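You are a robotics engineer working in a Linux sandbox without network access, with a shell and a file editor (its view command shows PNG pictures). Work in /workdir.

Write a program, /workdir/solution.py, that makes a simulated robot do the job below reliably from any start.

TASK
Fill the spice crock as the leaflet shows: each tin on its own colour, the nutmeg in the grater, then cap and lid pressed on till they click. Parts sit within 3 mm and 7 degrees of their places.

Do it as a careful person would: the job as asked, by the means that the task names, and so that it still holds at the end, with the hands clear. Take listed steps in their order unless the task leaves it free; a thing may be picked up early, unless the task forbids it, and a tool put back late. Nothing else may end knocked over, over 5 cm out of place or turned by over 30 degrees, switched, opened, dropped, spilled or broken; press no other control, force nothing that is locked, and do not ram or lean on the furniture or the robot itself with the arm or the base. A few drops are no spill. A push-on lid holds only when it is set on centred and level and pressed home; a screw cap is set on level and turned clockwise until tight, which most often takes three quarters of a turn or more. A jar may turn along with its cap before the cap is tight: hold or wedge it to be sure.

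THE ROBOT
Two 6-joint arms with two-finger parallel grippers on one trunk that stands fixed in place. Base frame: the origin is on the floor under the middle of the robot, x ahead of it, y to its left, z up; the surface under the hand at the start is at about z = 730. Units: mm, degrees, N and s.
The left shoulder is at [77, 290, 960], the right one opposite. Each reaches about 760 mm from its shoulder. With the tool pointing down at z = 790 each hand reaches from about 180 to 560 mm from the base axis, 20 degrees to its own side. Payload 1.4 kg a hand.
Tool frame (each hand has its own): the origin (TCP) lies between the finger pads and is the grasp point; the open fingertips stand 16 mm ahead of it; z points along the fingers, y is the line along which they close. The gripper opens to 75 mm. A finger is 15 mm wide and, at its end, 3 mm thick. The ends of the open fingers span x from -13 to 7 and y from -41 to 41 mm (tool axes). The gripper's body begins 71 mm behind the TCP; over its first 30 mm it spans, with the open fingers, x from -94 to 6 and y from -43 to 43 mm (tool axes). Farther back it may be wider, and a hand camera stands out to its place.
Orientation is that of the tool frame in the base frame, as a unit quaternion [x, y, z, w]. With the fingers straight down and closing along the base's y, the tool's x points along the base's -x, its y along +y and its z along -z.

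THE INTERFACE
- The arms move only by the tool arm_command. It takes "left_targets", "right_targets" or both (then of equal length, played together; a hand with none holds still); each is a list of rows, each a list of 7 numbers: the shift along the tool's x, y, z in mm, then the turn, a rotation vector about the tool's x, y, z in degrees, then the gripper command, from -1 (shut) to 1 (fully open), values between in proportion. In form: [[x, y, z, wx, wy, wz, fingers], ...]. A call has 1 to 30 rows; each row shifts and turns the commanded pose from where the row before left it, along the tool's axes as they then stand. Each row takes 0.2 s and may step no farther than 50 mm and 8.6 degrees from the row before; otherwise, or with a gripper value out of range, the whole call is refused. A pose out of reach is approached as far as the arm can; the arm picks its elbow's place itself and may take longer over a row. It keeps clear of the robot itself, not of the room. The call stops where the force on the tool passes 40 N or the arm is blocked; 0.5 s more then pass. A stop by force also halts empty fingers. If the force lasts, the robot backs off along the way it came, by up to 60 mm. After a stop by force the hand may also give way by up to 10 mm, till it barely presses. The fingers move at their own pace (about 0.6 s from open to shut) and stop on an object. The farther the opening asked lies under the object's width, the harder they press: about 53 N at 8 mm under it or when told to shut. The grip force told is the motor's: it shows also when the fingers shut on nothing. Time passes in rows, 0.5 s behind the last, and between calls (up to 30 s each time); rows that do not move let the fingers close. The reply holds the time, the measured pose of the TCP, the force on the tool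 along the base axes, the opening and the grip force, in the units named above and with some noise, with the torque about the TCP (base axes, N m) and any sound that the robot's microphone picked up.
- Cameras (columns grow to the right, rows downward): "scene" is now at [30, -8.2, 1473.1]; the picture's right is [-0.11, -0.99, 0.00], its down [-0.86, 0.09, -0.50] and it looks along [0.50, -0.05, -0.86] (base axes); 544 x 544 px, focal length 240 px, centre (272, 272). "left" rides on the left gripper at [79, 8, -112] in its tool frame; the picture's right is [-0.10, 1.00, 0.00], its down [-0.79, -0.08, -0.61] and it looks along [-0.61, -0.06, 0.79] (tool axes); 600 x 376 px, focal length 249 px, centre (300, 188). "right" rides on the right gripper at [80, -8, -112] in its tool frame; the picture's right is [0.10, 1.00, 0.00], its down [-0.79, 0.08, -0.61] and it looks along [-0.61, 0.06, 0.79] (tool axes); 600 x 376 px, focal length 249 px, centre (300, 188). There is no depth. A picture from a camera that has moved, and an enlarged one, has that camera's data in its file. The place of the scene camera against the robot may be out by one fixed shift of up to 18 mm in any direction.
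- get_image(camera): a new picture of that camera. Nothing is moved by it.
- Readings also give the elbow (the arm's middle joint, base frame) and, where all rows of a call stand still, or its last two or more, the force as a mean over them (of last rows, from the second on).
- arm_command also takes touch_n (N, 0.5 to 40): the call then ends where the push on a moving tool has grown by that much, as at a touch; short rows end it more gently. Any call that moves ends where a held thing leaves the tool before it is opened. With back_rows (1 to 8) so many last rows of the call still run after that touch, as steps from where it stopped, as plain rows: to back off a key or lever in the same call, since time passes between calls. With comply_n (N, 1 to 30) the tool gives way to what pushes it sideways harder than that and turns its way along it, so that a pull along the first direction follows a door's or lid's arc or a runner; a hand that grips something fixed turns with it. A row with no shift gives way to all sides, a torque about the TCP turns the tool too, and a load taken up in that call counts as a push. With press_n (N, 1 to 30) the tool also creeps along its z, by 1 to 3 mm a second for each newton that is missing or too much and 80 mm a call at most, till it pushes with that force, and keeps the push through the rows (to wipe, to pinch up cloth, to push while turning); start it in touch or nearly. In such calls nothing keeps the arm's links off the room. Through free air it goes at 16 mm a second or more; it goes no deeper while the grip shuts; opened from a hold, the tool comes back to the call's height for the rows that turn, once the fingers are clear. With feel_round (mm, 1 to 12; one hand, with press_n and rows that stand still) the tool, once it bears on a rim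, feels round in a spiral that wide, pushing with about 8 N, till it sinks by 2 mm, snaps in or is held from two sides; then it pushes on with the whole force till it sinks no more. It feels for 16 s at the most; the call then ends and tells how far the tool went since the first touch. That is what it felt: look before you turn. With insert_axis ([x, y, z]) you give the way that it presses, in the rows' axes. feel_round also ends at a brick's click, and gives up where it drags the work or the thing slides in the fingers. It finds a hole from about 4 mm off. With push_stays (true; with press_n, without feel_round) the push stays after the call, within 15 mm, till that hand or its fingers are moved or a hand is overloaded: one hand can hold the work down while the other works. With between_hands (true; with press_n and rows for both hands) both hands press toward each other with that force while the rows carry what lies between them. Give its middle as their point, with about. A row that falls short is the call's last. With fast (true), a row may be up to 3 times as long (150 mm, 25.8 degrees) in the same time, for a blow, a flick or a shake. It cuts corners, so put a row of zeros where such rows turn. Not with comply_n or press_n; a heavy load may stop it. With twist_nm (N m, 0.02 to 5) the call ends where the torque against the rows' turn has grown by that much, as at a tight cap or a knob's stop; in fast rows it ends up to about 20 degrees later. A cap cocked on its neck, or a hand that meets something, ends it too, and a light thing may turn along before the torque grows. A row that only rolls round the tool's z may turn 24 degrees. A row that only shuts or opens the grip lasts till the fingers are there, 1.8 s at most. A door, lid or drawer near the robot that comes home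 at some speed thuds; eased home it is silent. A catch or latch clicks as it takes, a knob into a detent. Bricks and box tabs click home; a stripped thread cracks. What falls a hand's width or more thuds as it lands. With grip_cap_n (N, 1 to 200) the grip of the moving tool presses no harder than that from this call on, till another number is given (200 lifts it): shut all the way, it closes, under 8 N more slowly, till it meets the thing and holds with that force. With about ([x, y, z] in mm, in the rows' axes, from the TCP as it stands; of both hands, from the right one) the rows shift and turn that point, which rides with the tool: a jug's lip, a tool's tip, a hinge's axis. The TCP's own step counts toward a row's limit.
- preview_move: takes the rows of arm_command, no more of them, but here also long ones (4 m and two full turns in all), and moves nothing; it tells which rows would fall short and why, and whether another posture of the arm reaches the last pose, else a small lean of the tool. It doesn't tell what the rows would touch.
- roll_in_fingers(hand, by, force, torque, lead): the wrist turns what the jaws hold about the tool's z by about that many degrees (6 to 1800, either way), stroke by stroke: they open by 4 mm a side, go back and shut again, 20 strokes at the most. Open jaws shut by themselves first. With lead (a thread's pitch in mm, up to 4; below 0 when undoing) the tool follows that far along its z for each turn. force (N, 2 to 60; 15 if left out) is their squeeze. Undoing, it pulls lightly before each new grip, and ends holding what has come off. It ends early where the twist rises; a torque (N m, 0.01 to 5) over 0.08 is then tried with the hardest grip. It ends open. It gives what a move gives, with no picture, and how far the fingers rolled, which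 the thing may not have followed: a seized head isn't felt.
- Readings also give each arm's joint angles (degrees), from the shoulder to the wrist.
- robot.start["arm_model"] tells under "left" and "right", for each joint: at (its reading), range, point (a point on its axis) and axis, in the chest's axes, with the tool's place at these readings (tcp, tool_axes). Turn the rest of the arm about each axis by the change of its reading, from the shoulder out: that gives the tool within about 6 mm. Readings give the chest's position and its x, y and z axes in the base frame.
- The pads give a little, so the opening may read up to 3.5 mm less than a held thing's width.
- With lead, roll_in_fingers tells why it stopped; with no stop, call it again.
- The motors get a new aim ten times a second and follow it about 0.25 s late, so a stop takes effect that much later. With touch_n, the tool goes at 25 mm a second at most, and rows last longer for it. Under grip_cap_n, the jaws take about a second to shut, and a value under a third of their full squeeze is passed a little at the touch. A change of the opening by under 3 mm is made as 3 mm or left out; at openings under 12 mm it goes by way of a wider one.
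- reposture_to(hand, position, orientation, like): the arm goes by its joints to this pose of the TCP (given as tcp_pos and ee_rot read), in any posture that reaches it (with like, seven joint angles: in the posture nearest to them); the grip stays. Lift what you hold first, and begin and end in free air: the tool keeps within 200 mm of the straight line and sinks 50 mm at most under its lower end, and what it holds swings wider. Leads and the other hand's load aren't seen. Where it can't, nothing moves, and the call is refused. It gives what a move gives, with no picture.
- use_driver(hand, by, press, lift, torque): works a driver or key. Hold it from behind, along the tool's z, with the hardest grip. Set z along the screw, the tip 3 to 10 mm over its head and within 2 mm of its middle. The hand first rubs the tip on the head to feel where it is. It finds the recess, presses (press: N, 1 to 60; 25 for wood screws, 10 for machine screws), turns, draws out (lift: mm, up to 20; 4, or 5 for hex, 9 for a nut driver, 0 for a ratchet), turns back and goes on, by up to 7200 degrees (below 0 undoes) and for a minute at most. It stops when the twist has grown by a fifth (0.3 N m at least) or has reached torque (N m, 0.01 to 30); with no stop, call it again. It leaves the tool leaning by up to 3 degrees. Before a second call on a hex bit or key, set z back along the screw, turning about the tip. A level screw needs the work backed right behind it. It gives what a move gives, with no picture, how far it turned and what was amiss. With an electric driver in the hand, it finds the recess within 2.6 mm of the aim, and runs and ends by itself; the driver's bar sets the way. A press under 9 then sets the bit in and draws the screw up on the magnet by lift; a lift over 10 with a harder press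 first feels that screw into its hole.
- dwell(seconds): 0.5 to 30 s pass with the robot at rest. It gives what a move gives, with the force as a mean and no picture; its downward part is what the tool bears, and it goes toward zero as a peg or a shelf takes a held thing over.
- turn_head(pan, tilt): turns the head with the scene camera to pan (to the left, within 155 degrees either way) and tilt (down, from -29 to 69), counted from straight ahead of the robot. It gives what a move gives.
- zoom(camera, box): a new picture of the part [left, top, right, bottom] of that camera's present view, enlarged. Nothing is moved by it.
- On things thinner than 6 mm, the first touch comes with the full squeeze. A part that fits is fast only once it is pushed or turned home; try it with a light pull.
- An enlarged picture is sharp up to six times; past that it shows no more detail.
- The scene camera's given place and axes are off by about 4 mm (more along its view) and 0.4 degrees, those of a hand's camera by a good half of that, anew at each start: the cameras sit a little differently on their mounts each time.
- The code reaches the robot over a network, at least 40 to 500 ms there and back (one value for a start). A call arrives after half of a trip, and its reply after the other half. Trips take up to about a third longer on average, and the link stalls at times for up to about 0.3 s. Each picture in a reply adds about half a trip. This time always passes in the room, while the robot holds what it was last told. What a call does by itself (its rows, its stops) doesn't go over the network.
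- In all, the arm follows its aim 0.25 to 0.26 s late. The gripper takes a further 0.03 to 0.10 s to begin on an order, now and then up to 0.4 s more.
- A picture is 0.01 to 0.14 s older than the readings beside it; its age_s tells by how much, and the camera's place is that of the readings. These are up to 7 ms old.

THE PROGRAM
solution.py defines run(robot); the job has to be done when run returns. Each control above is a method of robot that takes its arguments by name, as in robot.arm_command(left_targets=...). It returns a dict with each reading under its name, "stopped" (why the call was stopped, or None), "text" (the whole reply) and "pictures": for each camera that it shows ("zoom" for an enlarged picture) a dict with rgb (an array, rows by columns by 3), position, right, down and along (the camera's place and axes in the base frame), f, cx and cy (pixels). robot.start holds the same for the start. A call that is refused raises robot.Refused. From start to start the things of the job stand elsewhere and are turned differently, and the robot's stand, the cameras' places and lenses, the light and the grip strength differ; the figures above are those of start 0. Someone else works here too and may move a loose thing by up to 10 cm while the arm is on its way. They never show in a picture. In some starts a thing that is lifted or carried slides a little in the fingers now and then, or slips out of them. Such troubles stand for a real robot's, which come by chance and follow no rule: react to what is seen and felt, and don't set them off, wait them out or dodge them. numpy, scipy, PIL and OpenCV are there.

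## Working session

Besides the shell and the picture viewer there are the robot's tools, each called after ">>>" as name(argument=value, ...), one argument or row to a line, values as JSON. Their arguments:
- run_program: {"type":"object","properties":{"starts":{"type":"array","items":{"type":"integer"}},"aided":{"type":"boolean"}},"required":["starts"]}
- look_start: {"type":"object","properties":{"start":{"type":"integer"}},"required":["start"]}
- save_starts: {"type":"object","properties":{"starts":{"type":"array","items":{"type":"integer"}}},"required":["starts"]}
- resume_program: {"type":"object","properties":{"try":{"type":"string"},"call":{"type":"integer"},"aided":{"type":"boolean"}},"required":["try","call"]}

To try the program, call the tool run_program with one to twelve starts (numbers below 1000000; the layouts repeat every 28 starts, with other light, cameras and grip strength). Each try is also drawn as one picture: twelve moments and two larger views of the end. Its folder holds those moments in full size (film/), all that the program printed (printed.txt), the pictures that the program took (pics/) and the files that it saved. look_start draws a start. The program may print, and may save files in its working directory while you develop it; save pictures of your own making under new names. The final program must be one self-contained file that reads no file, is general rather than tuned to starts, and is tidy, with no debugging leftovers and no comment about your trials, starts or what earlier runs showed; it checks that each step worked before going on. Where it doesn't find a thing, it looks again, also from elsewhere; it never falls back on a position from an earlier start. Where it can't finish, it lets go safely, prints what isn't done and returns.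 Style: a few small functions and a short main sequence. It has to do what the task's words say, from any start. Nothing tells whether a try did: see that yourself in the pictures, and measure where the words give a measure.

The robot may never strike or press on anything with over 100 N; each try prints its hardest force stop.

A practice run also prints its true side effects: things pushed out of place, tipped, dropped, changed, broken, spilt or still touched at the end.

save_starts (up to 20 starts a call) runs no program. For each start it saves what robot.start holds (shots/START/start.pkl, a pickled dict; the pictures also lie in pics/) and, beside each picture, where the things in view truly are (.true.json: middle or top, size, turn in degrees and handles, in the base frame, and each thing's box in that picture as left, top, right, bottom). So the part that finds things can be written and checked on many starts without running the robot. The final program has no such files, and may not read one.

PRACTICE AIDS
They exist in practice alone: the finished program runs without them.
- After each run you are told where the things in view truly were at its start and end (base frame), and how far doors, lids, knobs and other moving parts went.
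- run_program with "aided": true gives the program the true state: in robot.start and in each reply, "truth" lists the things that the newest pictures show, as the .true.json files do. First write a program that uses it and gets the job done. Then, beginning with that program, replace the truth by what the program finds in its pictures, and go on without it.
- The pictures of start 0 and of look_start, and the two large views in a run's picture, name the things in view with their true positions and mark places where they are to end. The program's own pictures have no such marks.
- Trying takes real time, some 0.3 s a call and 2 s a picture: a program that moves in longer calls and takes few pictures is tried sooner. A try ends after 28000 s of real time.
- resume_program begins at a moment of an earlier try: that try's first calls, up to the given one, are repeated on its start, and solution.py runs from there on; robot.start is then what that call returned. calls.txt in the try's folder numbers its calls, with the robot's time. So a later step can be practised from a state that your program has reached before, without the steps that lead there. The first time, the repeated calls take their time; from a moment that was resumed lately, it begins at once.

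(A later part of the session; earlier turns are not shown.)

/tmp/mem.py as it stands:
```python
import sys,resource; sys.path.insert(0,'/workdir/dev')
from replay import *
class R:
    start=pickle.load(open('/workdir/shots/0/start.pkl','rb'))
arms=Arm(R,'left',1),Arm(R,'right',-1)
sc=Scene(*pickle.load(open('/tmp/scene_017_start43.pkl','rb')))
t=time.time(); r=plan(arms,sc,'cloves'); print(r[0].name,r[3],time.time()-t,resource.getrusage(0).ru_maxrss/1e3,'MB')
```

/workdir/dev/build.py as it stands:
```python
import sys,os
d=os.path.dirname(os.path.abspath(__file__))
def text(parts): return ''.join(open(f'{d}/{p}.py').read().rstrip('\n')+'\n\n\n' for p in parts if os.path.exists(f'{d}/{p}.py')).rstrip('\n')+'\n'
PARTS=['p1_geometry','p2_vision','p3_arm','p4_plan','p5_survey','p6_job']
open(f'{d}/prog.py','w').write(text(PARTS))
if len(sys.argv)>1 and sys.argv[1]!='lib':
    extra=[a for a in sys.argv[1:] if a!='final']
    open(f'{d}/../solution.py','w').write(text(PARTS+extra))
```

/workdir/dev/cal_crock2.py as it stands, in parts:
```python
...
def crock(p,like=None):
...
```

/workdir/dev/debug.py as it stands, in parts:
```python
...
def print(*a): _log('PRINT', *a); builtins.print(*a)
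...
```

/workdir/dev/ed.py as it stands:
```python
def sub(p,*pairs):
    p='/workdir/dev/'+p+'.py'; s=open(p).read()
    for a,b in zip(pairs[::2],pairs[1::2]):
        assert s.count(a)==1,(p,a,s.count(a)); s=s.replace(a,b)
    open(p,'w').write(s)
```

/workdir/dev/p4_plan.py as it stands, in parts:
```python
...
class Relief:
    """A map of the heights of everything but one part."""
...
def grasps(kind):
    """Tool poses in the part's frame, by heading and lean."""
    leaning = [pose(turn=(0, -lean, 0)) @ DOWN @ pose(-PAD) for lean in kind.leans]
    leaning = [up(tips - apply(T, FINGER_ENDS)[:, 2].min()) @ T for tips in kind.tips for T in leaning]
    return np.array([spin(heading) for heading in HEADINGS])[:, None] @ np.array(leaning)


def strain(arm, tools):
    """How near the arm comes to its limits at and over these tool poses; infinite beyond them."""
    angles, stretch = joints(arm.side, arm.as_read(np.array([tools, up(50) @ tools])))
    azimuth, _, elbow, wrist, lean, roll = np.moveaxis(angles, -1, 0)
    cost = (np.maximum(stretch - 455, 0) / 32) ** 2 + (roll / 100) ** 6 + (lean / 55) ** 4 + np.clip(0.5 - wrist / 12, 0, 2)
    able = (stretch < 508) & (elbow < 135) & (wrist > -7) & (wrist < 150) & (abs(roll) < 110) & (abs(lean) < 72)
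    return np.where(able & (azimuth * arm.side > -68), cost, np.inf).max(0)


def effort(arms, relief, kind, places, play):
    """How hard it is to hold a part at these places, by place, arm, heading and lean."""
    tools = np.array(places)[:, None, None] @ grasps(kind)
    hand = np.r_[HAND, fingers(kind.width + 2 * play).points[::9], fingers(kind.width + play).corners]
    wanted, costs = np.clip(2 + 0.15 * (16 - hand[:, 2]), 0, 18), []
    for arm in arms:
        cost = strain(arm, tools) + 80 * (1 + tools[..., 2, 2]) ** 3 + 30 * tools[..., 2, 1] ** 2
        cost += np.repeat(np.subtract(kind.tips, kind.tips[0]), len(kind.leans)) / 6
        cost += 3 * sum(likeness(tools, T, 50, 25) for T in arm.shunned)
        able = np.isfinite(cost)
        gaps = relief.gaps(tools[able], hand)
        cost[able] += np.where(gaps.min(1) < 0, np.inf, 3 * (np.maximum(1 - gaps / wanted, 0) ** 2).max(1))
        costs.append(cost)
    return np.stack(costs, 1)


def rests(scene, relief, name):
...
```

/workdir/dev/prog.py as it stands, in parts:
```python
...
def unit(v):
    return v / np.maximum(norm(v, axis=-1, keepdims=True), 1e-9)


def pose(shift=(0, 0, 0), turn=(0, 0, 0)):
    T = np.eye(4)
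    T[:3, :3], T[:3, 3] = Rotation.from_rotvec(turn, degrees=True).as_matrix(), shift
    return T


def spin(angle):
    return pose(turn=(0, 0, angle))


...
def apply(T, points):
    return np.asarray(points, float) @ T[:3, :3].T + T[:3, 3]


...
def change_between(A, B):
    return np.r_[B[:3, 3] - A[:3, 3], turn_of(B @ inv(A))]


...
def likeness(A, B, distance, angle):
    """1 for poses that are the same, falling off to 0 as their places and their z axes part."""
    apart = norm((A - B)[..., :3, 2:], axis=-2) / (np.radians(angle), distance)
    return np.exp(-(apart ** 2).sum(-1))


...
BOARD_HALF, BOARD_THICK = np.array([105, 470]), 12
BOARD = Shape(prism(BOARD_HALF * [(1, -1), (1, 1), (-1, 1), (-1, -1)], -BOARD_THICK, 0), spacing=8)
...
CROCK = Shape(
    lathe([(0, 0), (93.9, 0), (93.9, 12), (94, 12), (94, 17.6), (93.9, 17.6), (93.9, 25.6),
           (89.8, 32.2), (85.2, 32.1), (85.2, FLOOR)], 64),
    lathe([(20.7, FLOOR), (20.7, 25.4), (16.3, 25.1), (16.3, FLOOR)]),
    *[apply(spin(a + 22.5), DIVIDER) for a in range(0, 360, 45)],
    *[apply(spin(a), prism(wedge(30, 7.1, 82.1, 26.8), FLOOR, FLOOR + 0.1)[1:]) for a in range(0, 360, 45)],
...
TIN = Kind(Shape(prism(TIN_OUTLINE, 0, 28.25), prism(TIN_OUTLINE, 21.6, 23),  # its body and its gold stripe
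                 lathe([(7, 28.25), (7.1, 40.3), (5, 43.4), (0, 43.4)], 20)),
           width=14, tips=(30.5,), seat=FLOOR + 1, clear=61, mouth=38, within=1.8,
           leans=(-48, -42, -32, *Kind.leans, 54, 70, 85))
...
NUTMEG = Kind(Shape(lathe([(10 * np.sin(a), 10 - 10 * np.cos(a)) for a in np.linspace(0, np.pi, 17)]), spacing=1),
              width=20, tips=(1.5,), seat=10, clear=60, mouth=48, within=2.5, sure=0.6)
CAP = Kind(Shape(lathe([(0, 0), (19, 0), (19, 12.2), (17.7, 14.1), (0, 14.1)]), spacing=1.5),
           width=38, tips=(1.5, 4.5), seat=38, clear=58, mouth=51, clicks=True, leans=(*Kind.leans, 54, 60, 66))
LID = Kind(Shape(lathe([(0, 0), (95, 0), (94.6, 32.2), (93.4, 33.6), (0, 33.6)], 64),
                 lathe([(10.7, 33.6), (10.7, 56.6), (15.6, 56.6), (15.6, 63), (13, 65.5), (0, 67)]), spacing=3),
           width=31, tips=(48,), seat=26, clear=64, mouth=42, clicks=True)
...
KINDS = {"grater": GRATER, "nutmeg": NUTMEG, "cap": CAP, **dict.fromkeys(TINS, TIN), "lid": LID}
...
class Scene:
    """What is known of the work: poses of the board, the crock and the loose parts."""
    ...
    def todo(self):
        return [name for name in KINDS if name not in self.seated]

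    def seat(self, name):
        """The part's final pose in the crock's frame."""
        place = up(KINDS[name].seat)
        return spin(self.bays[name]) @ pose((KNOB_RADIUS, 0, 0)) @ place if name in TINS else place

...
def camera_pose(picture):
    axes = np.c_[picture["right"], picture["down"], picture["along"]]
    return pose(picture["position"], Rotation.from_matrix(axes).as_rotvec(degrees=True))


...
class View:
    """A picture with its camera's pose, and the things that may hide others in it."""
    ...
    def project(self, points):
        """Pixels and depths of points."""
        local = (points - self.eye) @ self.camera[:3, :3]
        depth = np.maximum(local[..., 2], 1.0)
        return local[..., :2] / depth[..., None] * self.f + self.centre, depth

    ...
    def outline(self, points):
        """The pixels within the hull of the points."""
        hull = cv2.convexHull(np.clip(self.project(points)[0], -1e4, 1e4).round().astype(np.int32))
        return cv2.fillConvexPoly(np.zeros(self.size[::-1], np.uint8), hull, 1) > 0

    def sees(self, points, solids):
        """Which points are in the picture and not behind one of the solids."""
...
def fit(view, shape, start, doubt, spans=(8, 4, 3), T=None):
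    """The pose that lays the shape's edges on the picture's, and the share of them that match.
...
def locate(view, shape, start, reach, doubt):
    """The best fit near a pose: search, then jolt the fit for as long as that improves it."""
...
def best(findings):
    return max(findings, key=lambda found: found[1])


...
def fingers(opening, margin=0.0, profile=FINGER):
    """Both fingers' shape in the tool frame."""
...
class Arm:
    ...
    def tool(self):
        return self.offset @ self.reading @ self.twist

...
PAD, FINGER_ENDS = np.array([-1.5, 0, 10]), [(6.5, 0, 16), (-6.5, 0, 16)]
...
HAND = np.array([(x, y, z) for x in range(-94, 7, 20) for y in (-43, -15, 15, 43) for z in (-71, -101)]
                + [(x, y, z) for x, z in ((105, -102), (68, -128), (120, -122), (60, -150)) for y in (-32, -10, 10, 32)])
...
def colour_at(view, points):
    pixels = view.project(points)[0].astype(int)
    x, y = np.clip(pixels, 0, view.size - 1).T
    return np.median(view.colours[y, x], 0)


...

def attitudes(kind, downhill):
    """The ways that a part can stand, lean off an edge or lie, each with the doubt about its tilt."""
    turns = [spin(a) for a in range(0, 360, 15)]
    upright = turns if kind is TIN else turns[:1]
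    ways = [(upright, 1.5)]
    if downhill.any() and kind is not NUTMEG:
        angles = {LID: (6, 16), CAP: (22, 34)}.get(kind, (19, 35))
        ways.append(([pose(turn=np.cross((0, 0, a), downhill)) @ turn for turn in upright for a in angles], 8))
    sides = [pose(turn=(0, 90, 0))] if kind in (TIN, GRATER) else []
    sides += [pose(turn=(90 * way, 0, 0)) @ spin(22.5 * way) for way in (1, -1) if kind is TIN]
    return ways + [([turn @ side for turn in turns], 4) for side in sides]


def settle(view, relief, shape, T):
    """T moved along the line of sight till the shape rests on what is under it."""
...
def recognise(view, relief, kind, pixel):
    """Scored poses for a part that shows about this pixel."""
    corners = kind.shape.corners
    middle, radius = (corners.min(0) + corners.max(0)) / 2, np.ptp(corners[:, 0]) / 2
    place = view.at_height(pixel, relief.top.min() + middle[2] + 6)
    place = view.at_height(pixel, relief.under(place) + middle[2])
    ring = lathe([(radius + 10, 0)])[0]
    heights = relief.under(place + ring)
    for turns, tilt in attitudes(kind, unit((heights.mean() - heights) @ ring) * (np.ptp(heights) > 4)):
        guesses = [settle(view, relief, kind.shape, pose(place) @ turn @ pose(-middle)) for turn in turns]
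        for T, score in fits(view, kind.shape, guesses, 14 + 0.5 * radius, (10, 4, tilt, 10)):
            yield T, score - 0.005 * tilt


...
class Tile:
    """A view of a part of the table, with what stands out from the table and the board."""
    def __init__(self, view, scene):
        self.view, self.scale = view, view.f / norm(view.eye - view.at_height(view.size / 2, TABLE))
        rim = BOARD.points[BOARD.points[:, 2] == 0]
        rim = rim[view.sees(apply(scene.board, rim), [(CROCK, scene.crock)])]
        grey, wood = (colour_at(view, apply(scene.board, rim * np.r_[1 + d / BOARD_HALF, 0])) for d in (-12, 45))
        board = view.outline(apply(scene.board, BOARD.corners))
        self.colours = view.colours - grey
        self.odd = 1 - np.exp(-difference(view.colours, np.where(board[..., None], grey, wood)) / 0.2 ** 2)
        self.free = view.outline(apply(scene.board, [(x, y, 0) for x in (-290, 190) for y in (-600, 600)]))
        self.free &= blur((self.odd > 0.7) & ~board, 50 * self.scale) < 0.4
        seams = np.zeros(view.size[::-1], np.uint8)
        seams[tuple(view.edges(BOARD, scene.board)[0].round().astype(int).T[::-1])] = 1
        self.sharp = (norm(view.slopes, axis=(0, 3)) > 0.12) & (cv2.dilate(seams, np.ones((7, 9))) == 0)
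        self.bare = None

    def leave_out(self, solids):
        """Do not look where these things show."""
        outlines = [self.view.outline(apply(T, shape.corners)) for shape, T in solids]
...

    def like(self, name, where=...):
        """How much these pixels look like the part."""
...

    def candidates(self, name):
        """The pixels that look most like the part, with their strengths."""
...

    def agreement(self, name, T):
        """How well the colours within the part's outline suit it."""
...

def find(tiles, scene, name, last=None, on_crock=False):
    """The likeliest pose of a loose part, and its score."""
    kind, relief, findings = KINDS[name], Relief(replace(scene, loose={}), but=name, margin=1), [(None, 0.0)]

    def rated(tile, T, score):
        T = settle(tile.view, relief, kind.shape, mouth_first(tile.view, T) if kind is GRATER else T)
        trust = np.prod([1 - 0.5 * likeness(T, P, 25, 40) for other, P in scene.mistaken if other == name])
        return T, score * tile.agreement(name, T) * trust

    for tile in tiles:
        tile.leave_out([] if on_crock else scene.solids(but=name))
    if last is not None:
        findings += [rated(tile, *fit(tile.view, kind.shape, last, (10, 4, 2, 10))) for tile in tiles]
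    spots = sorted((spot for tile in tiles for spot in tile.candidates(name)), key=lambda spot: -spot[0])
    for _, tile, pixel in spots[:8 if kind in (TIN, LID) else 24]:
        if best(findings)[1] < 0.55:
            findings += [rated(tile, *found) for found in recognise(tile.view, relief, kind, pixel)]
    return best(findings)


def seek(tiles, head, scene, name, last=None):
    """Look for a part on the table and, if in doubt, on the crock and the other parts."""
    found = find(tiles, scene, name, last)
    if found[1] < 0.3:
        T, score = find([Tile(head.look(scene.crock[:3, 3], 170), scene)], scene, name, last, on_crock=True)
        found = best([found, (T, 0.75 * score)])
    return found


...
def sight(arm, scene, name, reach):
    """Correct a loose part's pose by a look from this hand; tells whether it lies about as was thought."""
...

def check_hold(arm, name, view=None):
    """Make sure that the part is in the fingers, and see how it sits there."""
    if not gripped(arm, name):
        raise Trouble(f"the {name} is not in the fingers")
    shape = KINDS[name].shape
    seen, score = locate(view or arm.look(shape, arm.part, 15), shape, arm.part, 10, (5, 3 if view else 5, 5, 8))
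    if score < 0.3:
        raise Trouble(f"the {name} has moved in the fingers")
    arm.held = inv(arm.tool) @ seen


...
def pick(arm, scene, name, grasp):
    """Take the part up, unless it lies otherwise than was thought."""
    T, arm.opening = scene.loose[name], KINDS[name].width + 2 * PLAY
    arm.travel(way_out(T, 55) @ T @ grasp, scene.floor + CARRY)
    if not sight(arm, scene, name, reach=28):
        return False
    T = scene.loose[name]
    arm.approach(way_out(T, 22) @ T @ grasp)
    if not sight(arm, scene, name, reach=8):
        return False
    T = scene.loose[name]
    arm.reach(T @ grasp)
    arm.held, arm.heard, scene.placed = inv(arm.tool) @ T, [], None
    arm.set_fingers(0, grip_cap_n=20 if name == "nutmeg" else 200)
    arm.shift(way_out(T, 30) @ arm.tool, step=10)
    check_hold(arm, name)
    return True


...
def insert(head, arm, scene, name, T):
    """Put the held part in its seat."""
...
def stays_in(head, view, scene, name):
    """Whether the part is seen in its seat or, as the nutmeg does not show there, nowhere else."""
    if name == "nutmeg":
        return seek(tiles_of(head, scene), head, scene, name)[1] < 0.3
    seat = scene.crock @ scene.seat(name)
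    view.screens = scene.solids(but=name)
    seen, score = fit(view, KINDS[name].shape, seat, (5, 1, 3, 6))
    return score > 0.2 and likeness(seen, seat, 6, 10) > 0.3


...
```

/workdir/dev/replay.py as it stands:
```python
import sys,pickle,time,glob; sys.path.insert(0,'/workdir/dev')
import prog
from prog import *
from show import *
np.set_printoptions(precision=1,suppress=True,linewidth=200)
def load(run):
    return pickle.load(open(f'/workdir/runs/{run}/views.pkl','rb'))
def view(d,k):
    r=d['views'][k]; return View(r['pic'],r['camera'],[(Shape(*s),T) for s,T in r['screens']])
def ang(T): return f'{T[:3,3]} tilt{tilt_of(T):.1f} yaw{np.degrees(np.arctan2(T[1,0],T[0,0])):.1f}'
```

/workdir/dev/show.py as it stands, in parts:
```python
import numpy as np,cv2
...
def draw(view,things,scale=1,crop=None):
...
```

View /tmp/g.png

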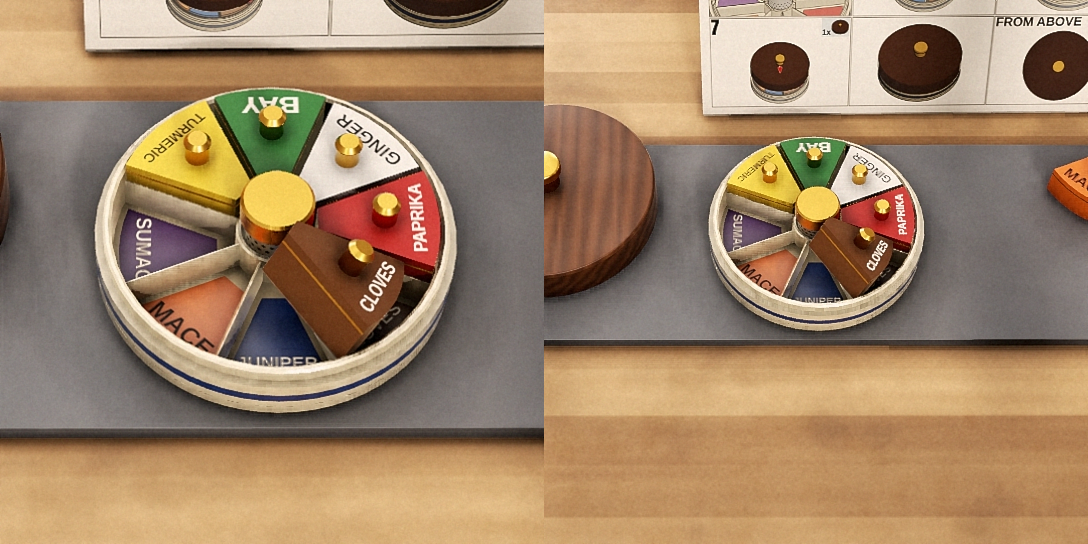

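```bash
cd /workdir/dev; python3 - <<'E'
from ed import sub
sub('p5_survey','''def attitudes(kind, downhill):
    """The ways that a part can stand, lean off an edge or lie, each with the doubt about its tilt."""
    turns = [spin(a) for a in range(0, 360, 15)]
    upright = turns if kind is TIN else turns[:1]
    ways = [(upright, 1.5)]
    if downhill.any() and kind is not NUTMEG:
        angles = {LID: (6, 16), CAP: (22, 34)}.get(kind, (19, 35))
        ways.append(([pose(turn=np.cross((0, 0, a), downhill)) @ turn for turn in upright for a in angles], 8))
''','''def attitudes(kind, slopes):
    """The ways that a part can stand, lean down one of the slopes or lie, each with the doubt about its tilt."""
    turns = [spin(a) for a in range(0, 360, 15)]
    upright = turns if kind is TIN else turns[:1]
    ways = [(upright, 1.5)]
    for downhill in slopes if kind is not NUTMEG else ():
        angles = {LID: (6, 16), CAP: (22, 34)}.get(kind, (19, 35))
        ways.append(([pose(turn=np.cross((0, 0, a), downhill)) @ turn for turn in upright for a in angles], 8))
''','''    for turns, tilt in attitudes(kind, unit((heights.mean() - heights) @ ring) * (np.ptp(heights) > 4)):
''','''    slopes = [(heights.mean() - heights) @ ring] if np.ptp(heights) < 20 else ring[::6]
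    for turns, tilt in attitudes(kind, unit(np.array(slopes)) if np.ptp(heights) > 4 else ()):
''',
'''        rim = BOARD.points[BOARD.points[:, 2] == 0]
        rim = rim[view.sees(apply(scene.board, rim), [(CROCK, scene.crock)])]
        grey, wood = (colour_at(view, apply(scene.board, rim * np.r_[1 + d / BOARD_HALF, 0])) for d in (-12, 45))
''','''        rim = apply(scene.board, BOARD.points[BOARD.points[:, 2] == 0] * np.r_[1 - 12 / BOARD_HALF, 0])
        front = apply(scene.board, np.mgrid[-250:-120:10, -600:600:10, -12:-11].reshape(3, -1).T)
        grey, wood = (colour_at(view, points[view.sees(points, [(CROCK, scene.crock)])]) for points in (rim, front))
''',
'''def find(tiles, scene, name, last=None, on_crock=False):
    """The likeliest pose of a loose part, and its score."""
    kind, relief, findings = KINDS[name], Relief(replace(scene, loose={}), but=name, margin=1), [(None, 0.0)]
''','''def find(tiles, scene, name, last=None, on_top=False):
    """The likeliest pose of a loose part, beside or on top of the other things, and its score."""
    kind, findings = KINDS[name], [(None, 0.0)]
    relief = Relief(scene if on_top else replace(scene, loose={}), but=name, margin=1)
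''','[] if on_crock else','[] if on_top else',
'''    """Look for a part on the table and, if in doubt, on the crock and the other parts."""
    found = find(tiles, scene, name, last)
    if found[1] < 0.3:
        T, score = find([Tile(head.look(scene.crock[:3, 3], 170), scene)], scene, name, last, on_crock=True)
        found = best([found, (T, 0.75 * score)])
''','''    """Look for a part on the table and, if in doubt, on the crock and the other parts."""
    found = find(tiles, scene, name, last)
    if found[1] < (0.42 if name == scene.todo[0] else 0.2):
        tiles = [tiles[0], Tile(head.look(scene.crock[:3, 3], 170), scene), *tiles[2:]]
        T, score = find(tiles, scene, name, last, on_top=True)
        found = best([found, (T, 0.75 * score)])
''')
sub('p4_plan','''def effort(arms, relief, kind, places, play):
    """How hard it is to hold a part at these places, by place, arm, heading and lean."""
    tools = np.array(places)[:, None, None] @ grasps(kind)
    hand = np.r_[HAND, fingers(kind.width + 2 * play).points[::9], fingers(kind.width + play).corners]
    wanted, costs = np.clip(2 + 0.15 * (16 - hand[:, 2]), 0, 18), []
    for arm in arms:
        cost = strain(arm, tools) + 80 * (1 + tools[..., 2, 2]) ** 3 + 30 * tools[..., 2, 1] ** 2
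        cost += np.repeat(np.subtract(kind.tips, kind.tips[0]), len(kind.leans)) / 6
        cost += 3 * sum(likeness(tools, T, 50, 25) for T in arm.shunned)
        able = np.isfinite(cost)
        gaps = relief.gaps(tools[able], hand)
        cost[able] += np.where(gaps.min(1) < 0, np.inf, 3 * (np.maximum(1 - gaps / wanted, 0) ** 2).max(1))
        costs.append(cost)
    return np.stack(costs, 1)
''','''def effort(arms, relief, kind, places, play):
    """How hard it is to hold a part at these places, by place, arm, heading and lean."""
    hand = np.r_[HAND, fingers(kind.width + 2 * play).points[::9], fingers(kind.width + play).corners]
    wanted, choices = np.clip(2 + 0.15 * (16 - hand[:, 2]), 0, 18), grasps(kind)

    def cost_of(arm, tools):
        cost = strain(arm, tools) + 80 * (1 + tools[..., 2, 2]) ** 3 + 30 * tools[..., 2, 1] ** 2
        cost += np.repeat(np.subtract(kind.tips, kind.tips[0]), len(kind.leans)) / 6
        cost += 3 * sum(likeness(tools, T, 50, 25) for T in arm.shunned)
        able = np.isfinite(cost)
        gaps = relief.gaps(tools[able], hand)
        cost[able] += np.where(gaps.min(1) < 0, np.inf, 3 * (np.maximum(1 - gaps / wanted, 0) ** 2).max(1))
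        return cost

    return np.array([[cost_of(arm, place @ choices) for arm in arms] for place in places])
''','''(roll / 100) ** 6 + (lean / 55) ** 4 + np.clip(0.5 - wrist / 12, 0, 2)
''','''(roll / 100) ** 6 + (lean / 55) ** 4
    cost += (np.maximum(10 - wrist, 0) / 8) ** 2 + (np.maximum(abs(roll) - 100, 0) / 6) ** 2
''')
sub('p6_job','''    shape = KINDS[name].shape
    seen, score = locate(view or arm.look(shape, arm.part, 15), shape, arm.part, 10, (5, 3 if view else 5, 5, 8))
    if score < 0.3:
''','''    shape, doubt = KINDS[name].shape, (5, 3 if view else 5, 5, 8)
    view = view or arm.look(shape, arm.part, 15)
    seen, score = locate(view, shape, arm.part, 10, doubt)
    if score < 0.35 or likeness(seen, arm.part, 5, 5) < 0.3:
        pivoted = [arm.tool @ pose(PAD, (0, a, 0)) @ pose(-PAD) @ arm.held for a in (0, -15, 15, -30, 30)]
        findings = [locate(view, shape, T, 10, doubt) for T in pivoted]
        seen, score = max(findings, key=lambda found: found[1] - 0.02 * off_the_pads(arm, found[0]))
    if score < 0.3 or off_the_pads(arm, seen) > 12:
''','''def check_hold(arm''','''def off_the_pads(arm, T):
    """How far the held part would have slid in the fingers to be at T."""
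    return norm(apply(inv(T) @ arm.tool, PAD) - apply(inv(arm.held), PAD))


def check_hold(arm''',
'return score > 0.2 and likeness(seen, seat, 6, 10) > 0.3','return score > 0.35 and likeness(seen, seat, 6, 10) > 0.3',
'''    if not sight(arm, scene, name, reach=28):
        return False
''','''    if not sight(arm, scene, name, reach=28) or np.isinf(strain(arm, scene.loose[name] @ grasp)):
        return False
''')
E
python3 build.py lib; python3 /tmp/mem.py; cat > /tmp/hold.py <<'E'
import sys; sys.path.insert(0,'/workdir/dev')
from replay import *
from PIL import Image
d=load('022_start61')
class A:
    width=13.1
    part=property(lambda s:s.tool@s.held)
a=A(); a.tool=d['views'][131]['screens'][0][1]; a.held=inv(a.tool)@d['views'][131]['fits'][0][1]; ims=[]
for k in range(132,140):
    a.tool=d['views'][k]['screens'][0][1]; v=view(d,k); h=a.held
    check_hold(a,'cloves',v); print(k,ang(a.part),change_between(h,a.held),fit(v,TIN.shape,a.part,(1,1,1,1))[1]); ims.append(draw(v,[(TIN.shape,a.part)]))
b,c,bays,loose,seated=d['views'][142]['scene']; sc=Scene(b,c,bays,dict(loose),seated)
class H:
    def look(s,*a): return view(d,145)
t=time.time(); tiles=[Tile(view(d,k),sc) for k in (142,143,144)]
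print(find(tiles,sc,'cloves')[1]); T,s=seek(tiles,H(),sc,'cloves',c@sc.seat('cloves')); print(ang(T),s,time.time()-t, d['views'][145]['truth']['cloves'], c[:3,3], d['views'][145]['truth']['crock']['centre'])
Image.fromarray(np.hstack([ims[0],ims[-1],draw(view(d,145),[(TIN.shape,T)])[:376]])).save('/tmp/g.png')
E
python3 /tmp/hold.py
```

```text
left False 0.8193974494934082 114.244 MB
132 [469.7 -67.5 816.1] tilt34.4 yaw-140.9 [-16.6  -1.1 -14.8   0.6 -33.3   0.7] 0.5231593264036828
133 [466.4 -63.7 835.8] tilt28.6 yaw-139.0 [-0.2  0.1  0.2 -0.1 -0.1 -0.2] 0.5145698243655399
134 [463.4 -66.6 831.3] tilt29.3 yaw-139.2 [ 0.1 -0.1  0.1  0.3  0.1  0.1] 0.5353144670702714
135 [461.1 -71.1 843.5] tilt26.9 yaw-138.2 [ 0.2  0.1  0.  -0.2  0.3 -0. ] 0.5223208565767345
136 [459.3 -74.7 843.6] tilt26.4 yaw-138.0 [ 0.   0.1  0.2 -0.2  0.1 -0.2] 0.5355899327053215
137 [457.3 -77.9 845.4] tilt26.1 yaw-138.1 [ 0.2 -0.2 -0.3  0.1  0.1  0.2] 0.5364244365712114
138 [455.6 -80.  847.8] tilt25.9 yaw-137.9 [ 0.  -0.1 -0.1  0.3 -0.1  0.1] 0.5266003471578443
139 [453.7 -83.6 850.5] tilt25.3 yaw-137.8 [ 0.2 -0.1 -0.3  0.2  0.   0.1] 0.5487317483343417
0.2906957495314986
[ 625.8 -166.8  757.4] tilt34.5 yaw78.0 0.2906957495314986 21.87876605987549 {'name': 'cloves wedge tin', 'centre': [485.0, -86.0, 787.0], 'size': [63.0, 60.0, 45.0], 'yaw': -121.0, 'tilt': 28, 'foot_top_z': [747.0, 827.0]} [517.  -48.2 750.2] [524.0, -57.0, 759.0]
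```

View /tmp/g.png

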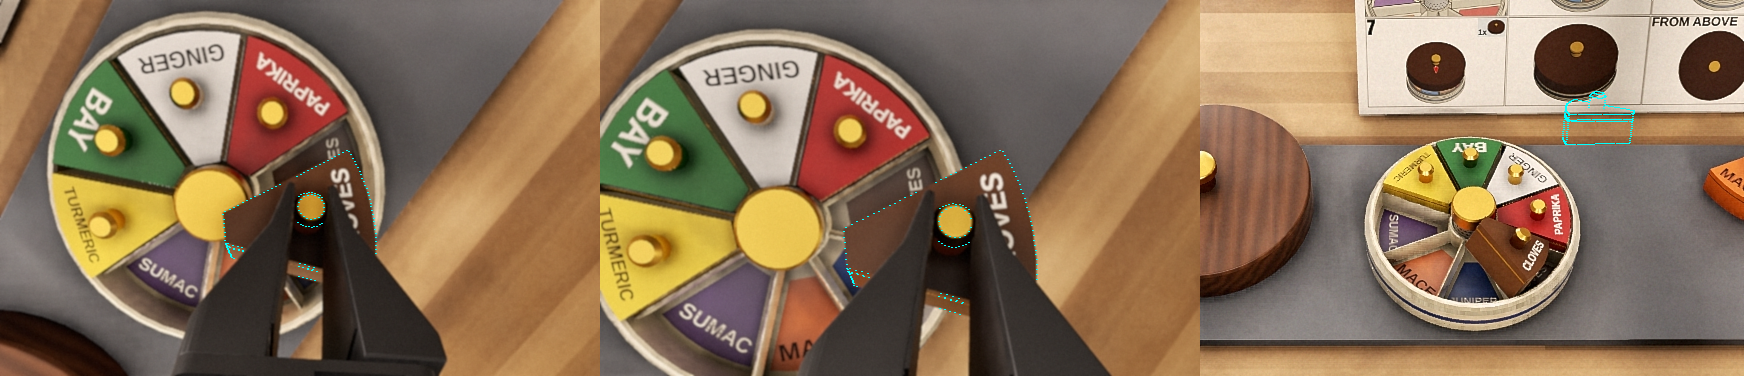

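```bash
cd /workdir/dev; cat > /tmp/on.py <<'E'
import sys; sys.path.insert(0,'/workdir/dev')
from replay import *
from PIL import Image
d=load('022_start61')
b,c,bays,loose,seated=d['views'][142]['scene']; sc=Scene(b,c,bays,dict(loose),seated)
tiles=[Tile(view(d,k),sc) for k in (142,145,144)]
for t in tiles: t.leave_out([])
relief=Relief(sc,but='cloves',margin=1); ims=[]
spots=sorted((s for t in tiles for s in t.candidates('cloves')),key=lambda s:-s[0])
for w,t,px in spots[:10]:
    t0=time.time(); F=[(settle(t.view,relief,TIN.shape,T),s,T) for T,s in recognise(t.view,relief,TIN,px)]
    T,s,T0=max(F,key=lambda f:f[1]); print(f'{w:.2f}',tiles.index(t),px,f'{s:.2f}*{t.agreement("cloves",T):.2f}',ang(T),ang(T0),f'{time.time()-t0:.1f}s')
    if tiles.index(t)==1 and len(ims)<3: ims.append(draw(t.view,[(TIN.shape,T0),(TIN.shape,T)]))
Image.fromarray(np.hstack(ims)).save('/tmp/g.png')
R=pickle.load(open('/tmp/first.pkl','rb')); C={}
for run,pics,board,crock,bays,loose,sure in R:
    sc=Scene(board,crock); ts=[Tile(View(p,camera_pose(p)),sc) for p in pics[2:]]
    for name in KINDS:
        if name=='nutmeg': continue
        T=loose[name]; t=min(ts,key=lambda t:abs(t.view.project(T[:3,3])[0]/t.view.size-.5).max())
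        p=apply(T,KINDS[name].shape.corners); core=t.view.outline(p.mean(0)+(p-p.mean(0))*.9)
        C.setdefault(name,[]).append(t.like(name,core).mean())
for n,c in C.items(): print(n,np.sort(c)[:4].round(2).tolist(),round(np.median(c),2))
E
python3 /tmp/on.py
```

```text
0.92 2 [407 174] 0.25*0.49 [504.7 118.8 804.3] tilt93.2 yaw-27.7 [518.1 122.2 785.2] tilt93.2 yaw-27.7 1.3s
0.91 1 [ 55 204] 0.24*0.66 [477.5 146.9 784.6] tilt1.3 yaw-147.6 [487.2 150.1 769.5] tilt1.3 yaw-147.6 1.4s
0.90 2 [354 201] 0.29*0.57 [465.1 150.9 788.3] tilt6.7 yaw-155.0 [466.9 151.5 785.4] tilt6.7 yaw-155.0 1.2s
0.47 0 [543 457] 0.23*0.00 [ 245.7 -566.4  757.9] tilt89.9 yaw-13.9 [ 243.9 -561.5  764.1] tilt89.9 yaw-13.9 0.3s
0.45 0 [541 309] 0.48*0.00 [ 410.6 -647.9  757.7] tilt90.0 yaw0.3 [ 401.7 -632.6  774.6] tilt90.0 yaw0.3 0.2s
0.39 2 [543 224] 0.62*0.00 [453.6  -2.  786.1] tilt14.5 yaw144.8 [452.   -2.  788.7] tilt14.5 yaw144.8 0.8s
0.38 1 [246 246] 0.50*0.71 [455.   -5.1 783.7] tilt8.4 yaw139.1 [456.3  -5.1 781.5] tilt8.4 yaw139.1 1.3s
0.33 0 [  0 224] 0.56*0.00 [466.5 -80.3 794.6] tilt22.6 yaw-136.3 [465.5 -80.2 796.2] tilt22.6 yaw-136.3 0.9s
0.30 2 [543 113] 0.47*0.00 [524.7  -7.4 822.6] tilt93.3 yaw-110.6 [543.1  -7.7 798. ] tilt93.3 yaw-110.6 0.8s
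0.29 0 [ 65 123] 0.40*0.66 [ 620.8 -140.4  760.8] tilt37.7 yaw-68.8 [ 605.5 -136.7  779.5] tilt37.7 yaw-68.8 0.5s
grater [0.62, 0.66, 0.67, 0.69] 0.78
cap [0.38, 0.43, 0.44, 0.56] 0.76
turmeric [0.45, 0.5, 0.55, 0.57] 0.62
bay [0.4, 0.47, 0.48, 0.48] 0.55
ginger [0.47, 0.47, 0.47, 0.53] 0.55
paprika [0.43, 0.47, 0.48, 0.49] 0.54
cloves [0.37, 0.39, 0.45, 0.46] 0.5
juniper [0.28, 0.31, 0.32, 0.37] 0.48
mace [0.43, 0.43, 0.47, 0.47] 0.54
sumac [0.43, 0.45, 0.48, 0.49] 0.57
lid [0.43, 0.55, 0.63, 0.63] 0.7
```

View /tmp/g.png

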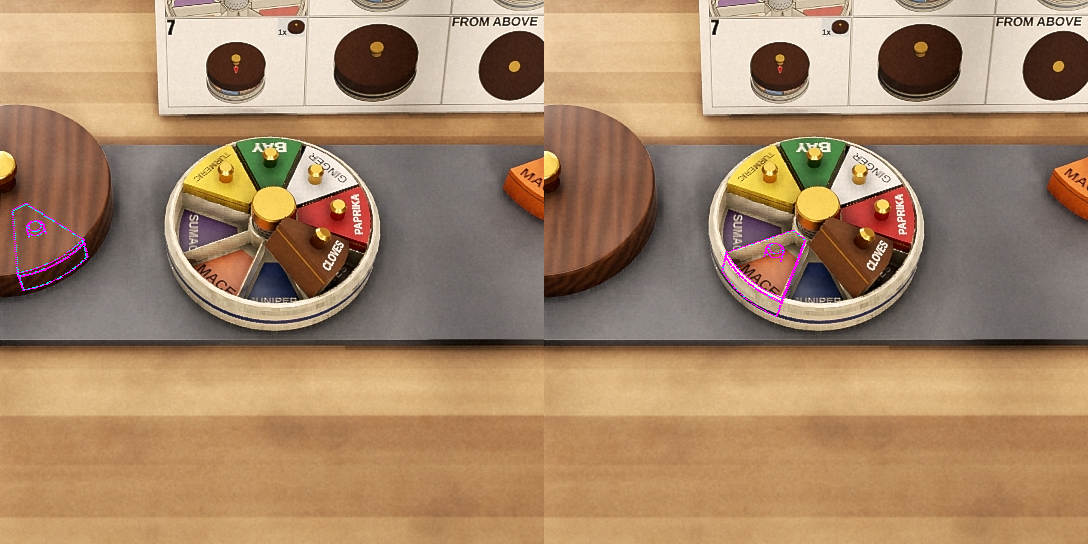

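```bash
cd /workdir; wc -l dev/p*.py; ls runs | tail -30
```

```text
   216 dev/p1_geometry.py
   179 dev/p2_vision.py
   175 dev/p3_arm.py
   134 dev/p4_plan.py
   234 dev/p5_survey.py
   270 dev/p6_job.py
  1214 dev/prog.py
  2422 total
018_start14
018_start2
018_start3
019_start16
019_start17
019_start18
019_start19
019_start20
019_start21
019_start22
019_start23
019_start24
019_start25
019_start26
019_start27
020_start26
021_start26
022_start60
022_start61
022_start62
022_start63
022_start64
022_start65
022_start66
022_start67
022_start68
022_start69
022_start71
022_start82
023_start61
```

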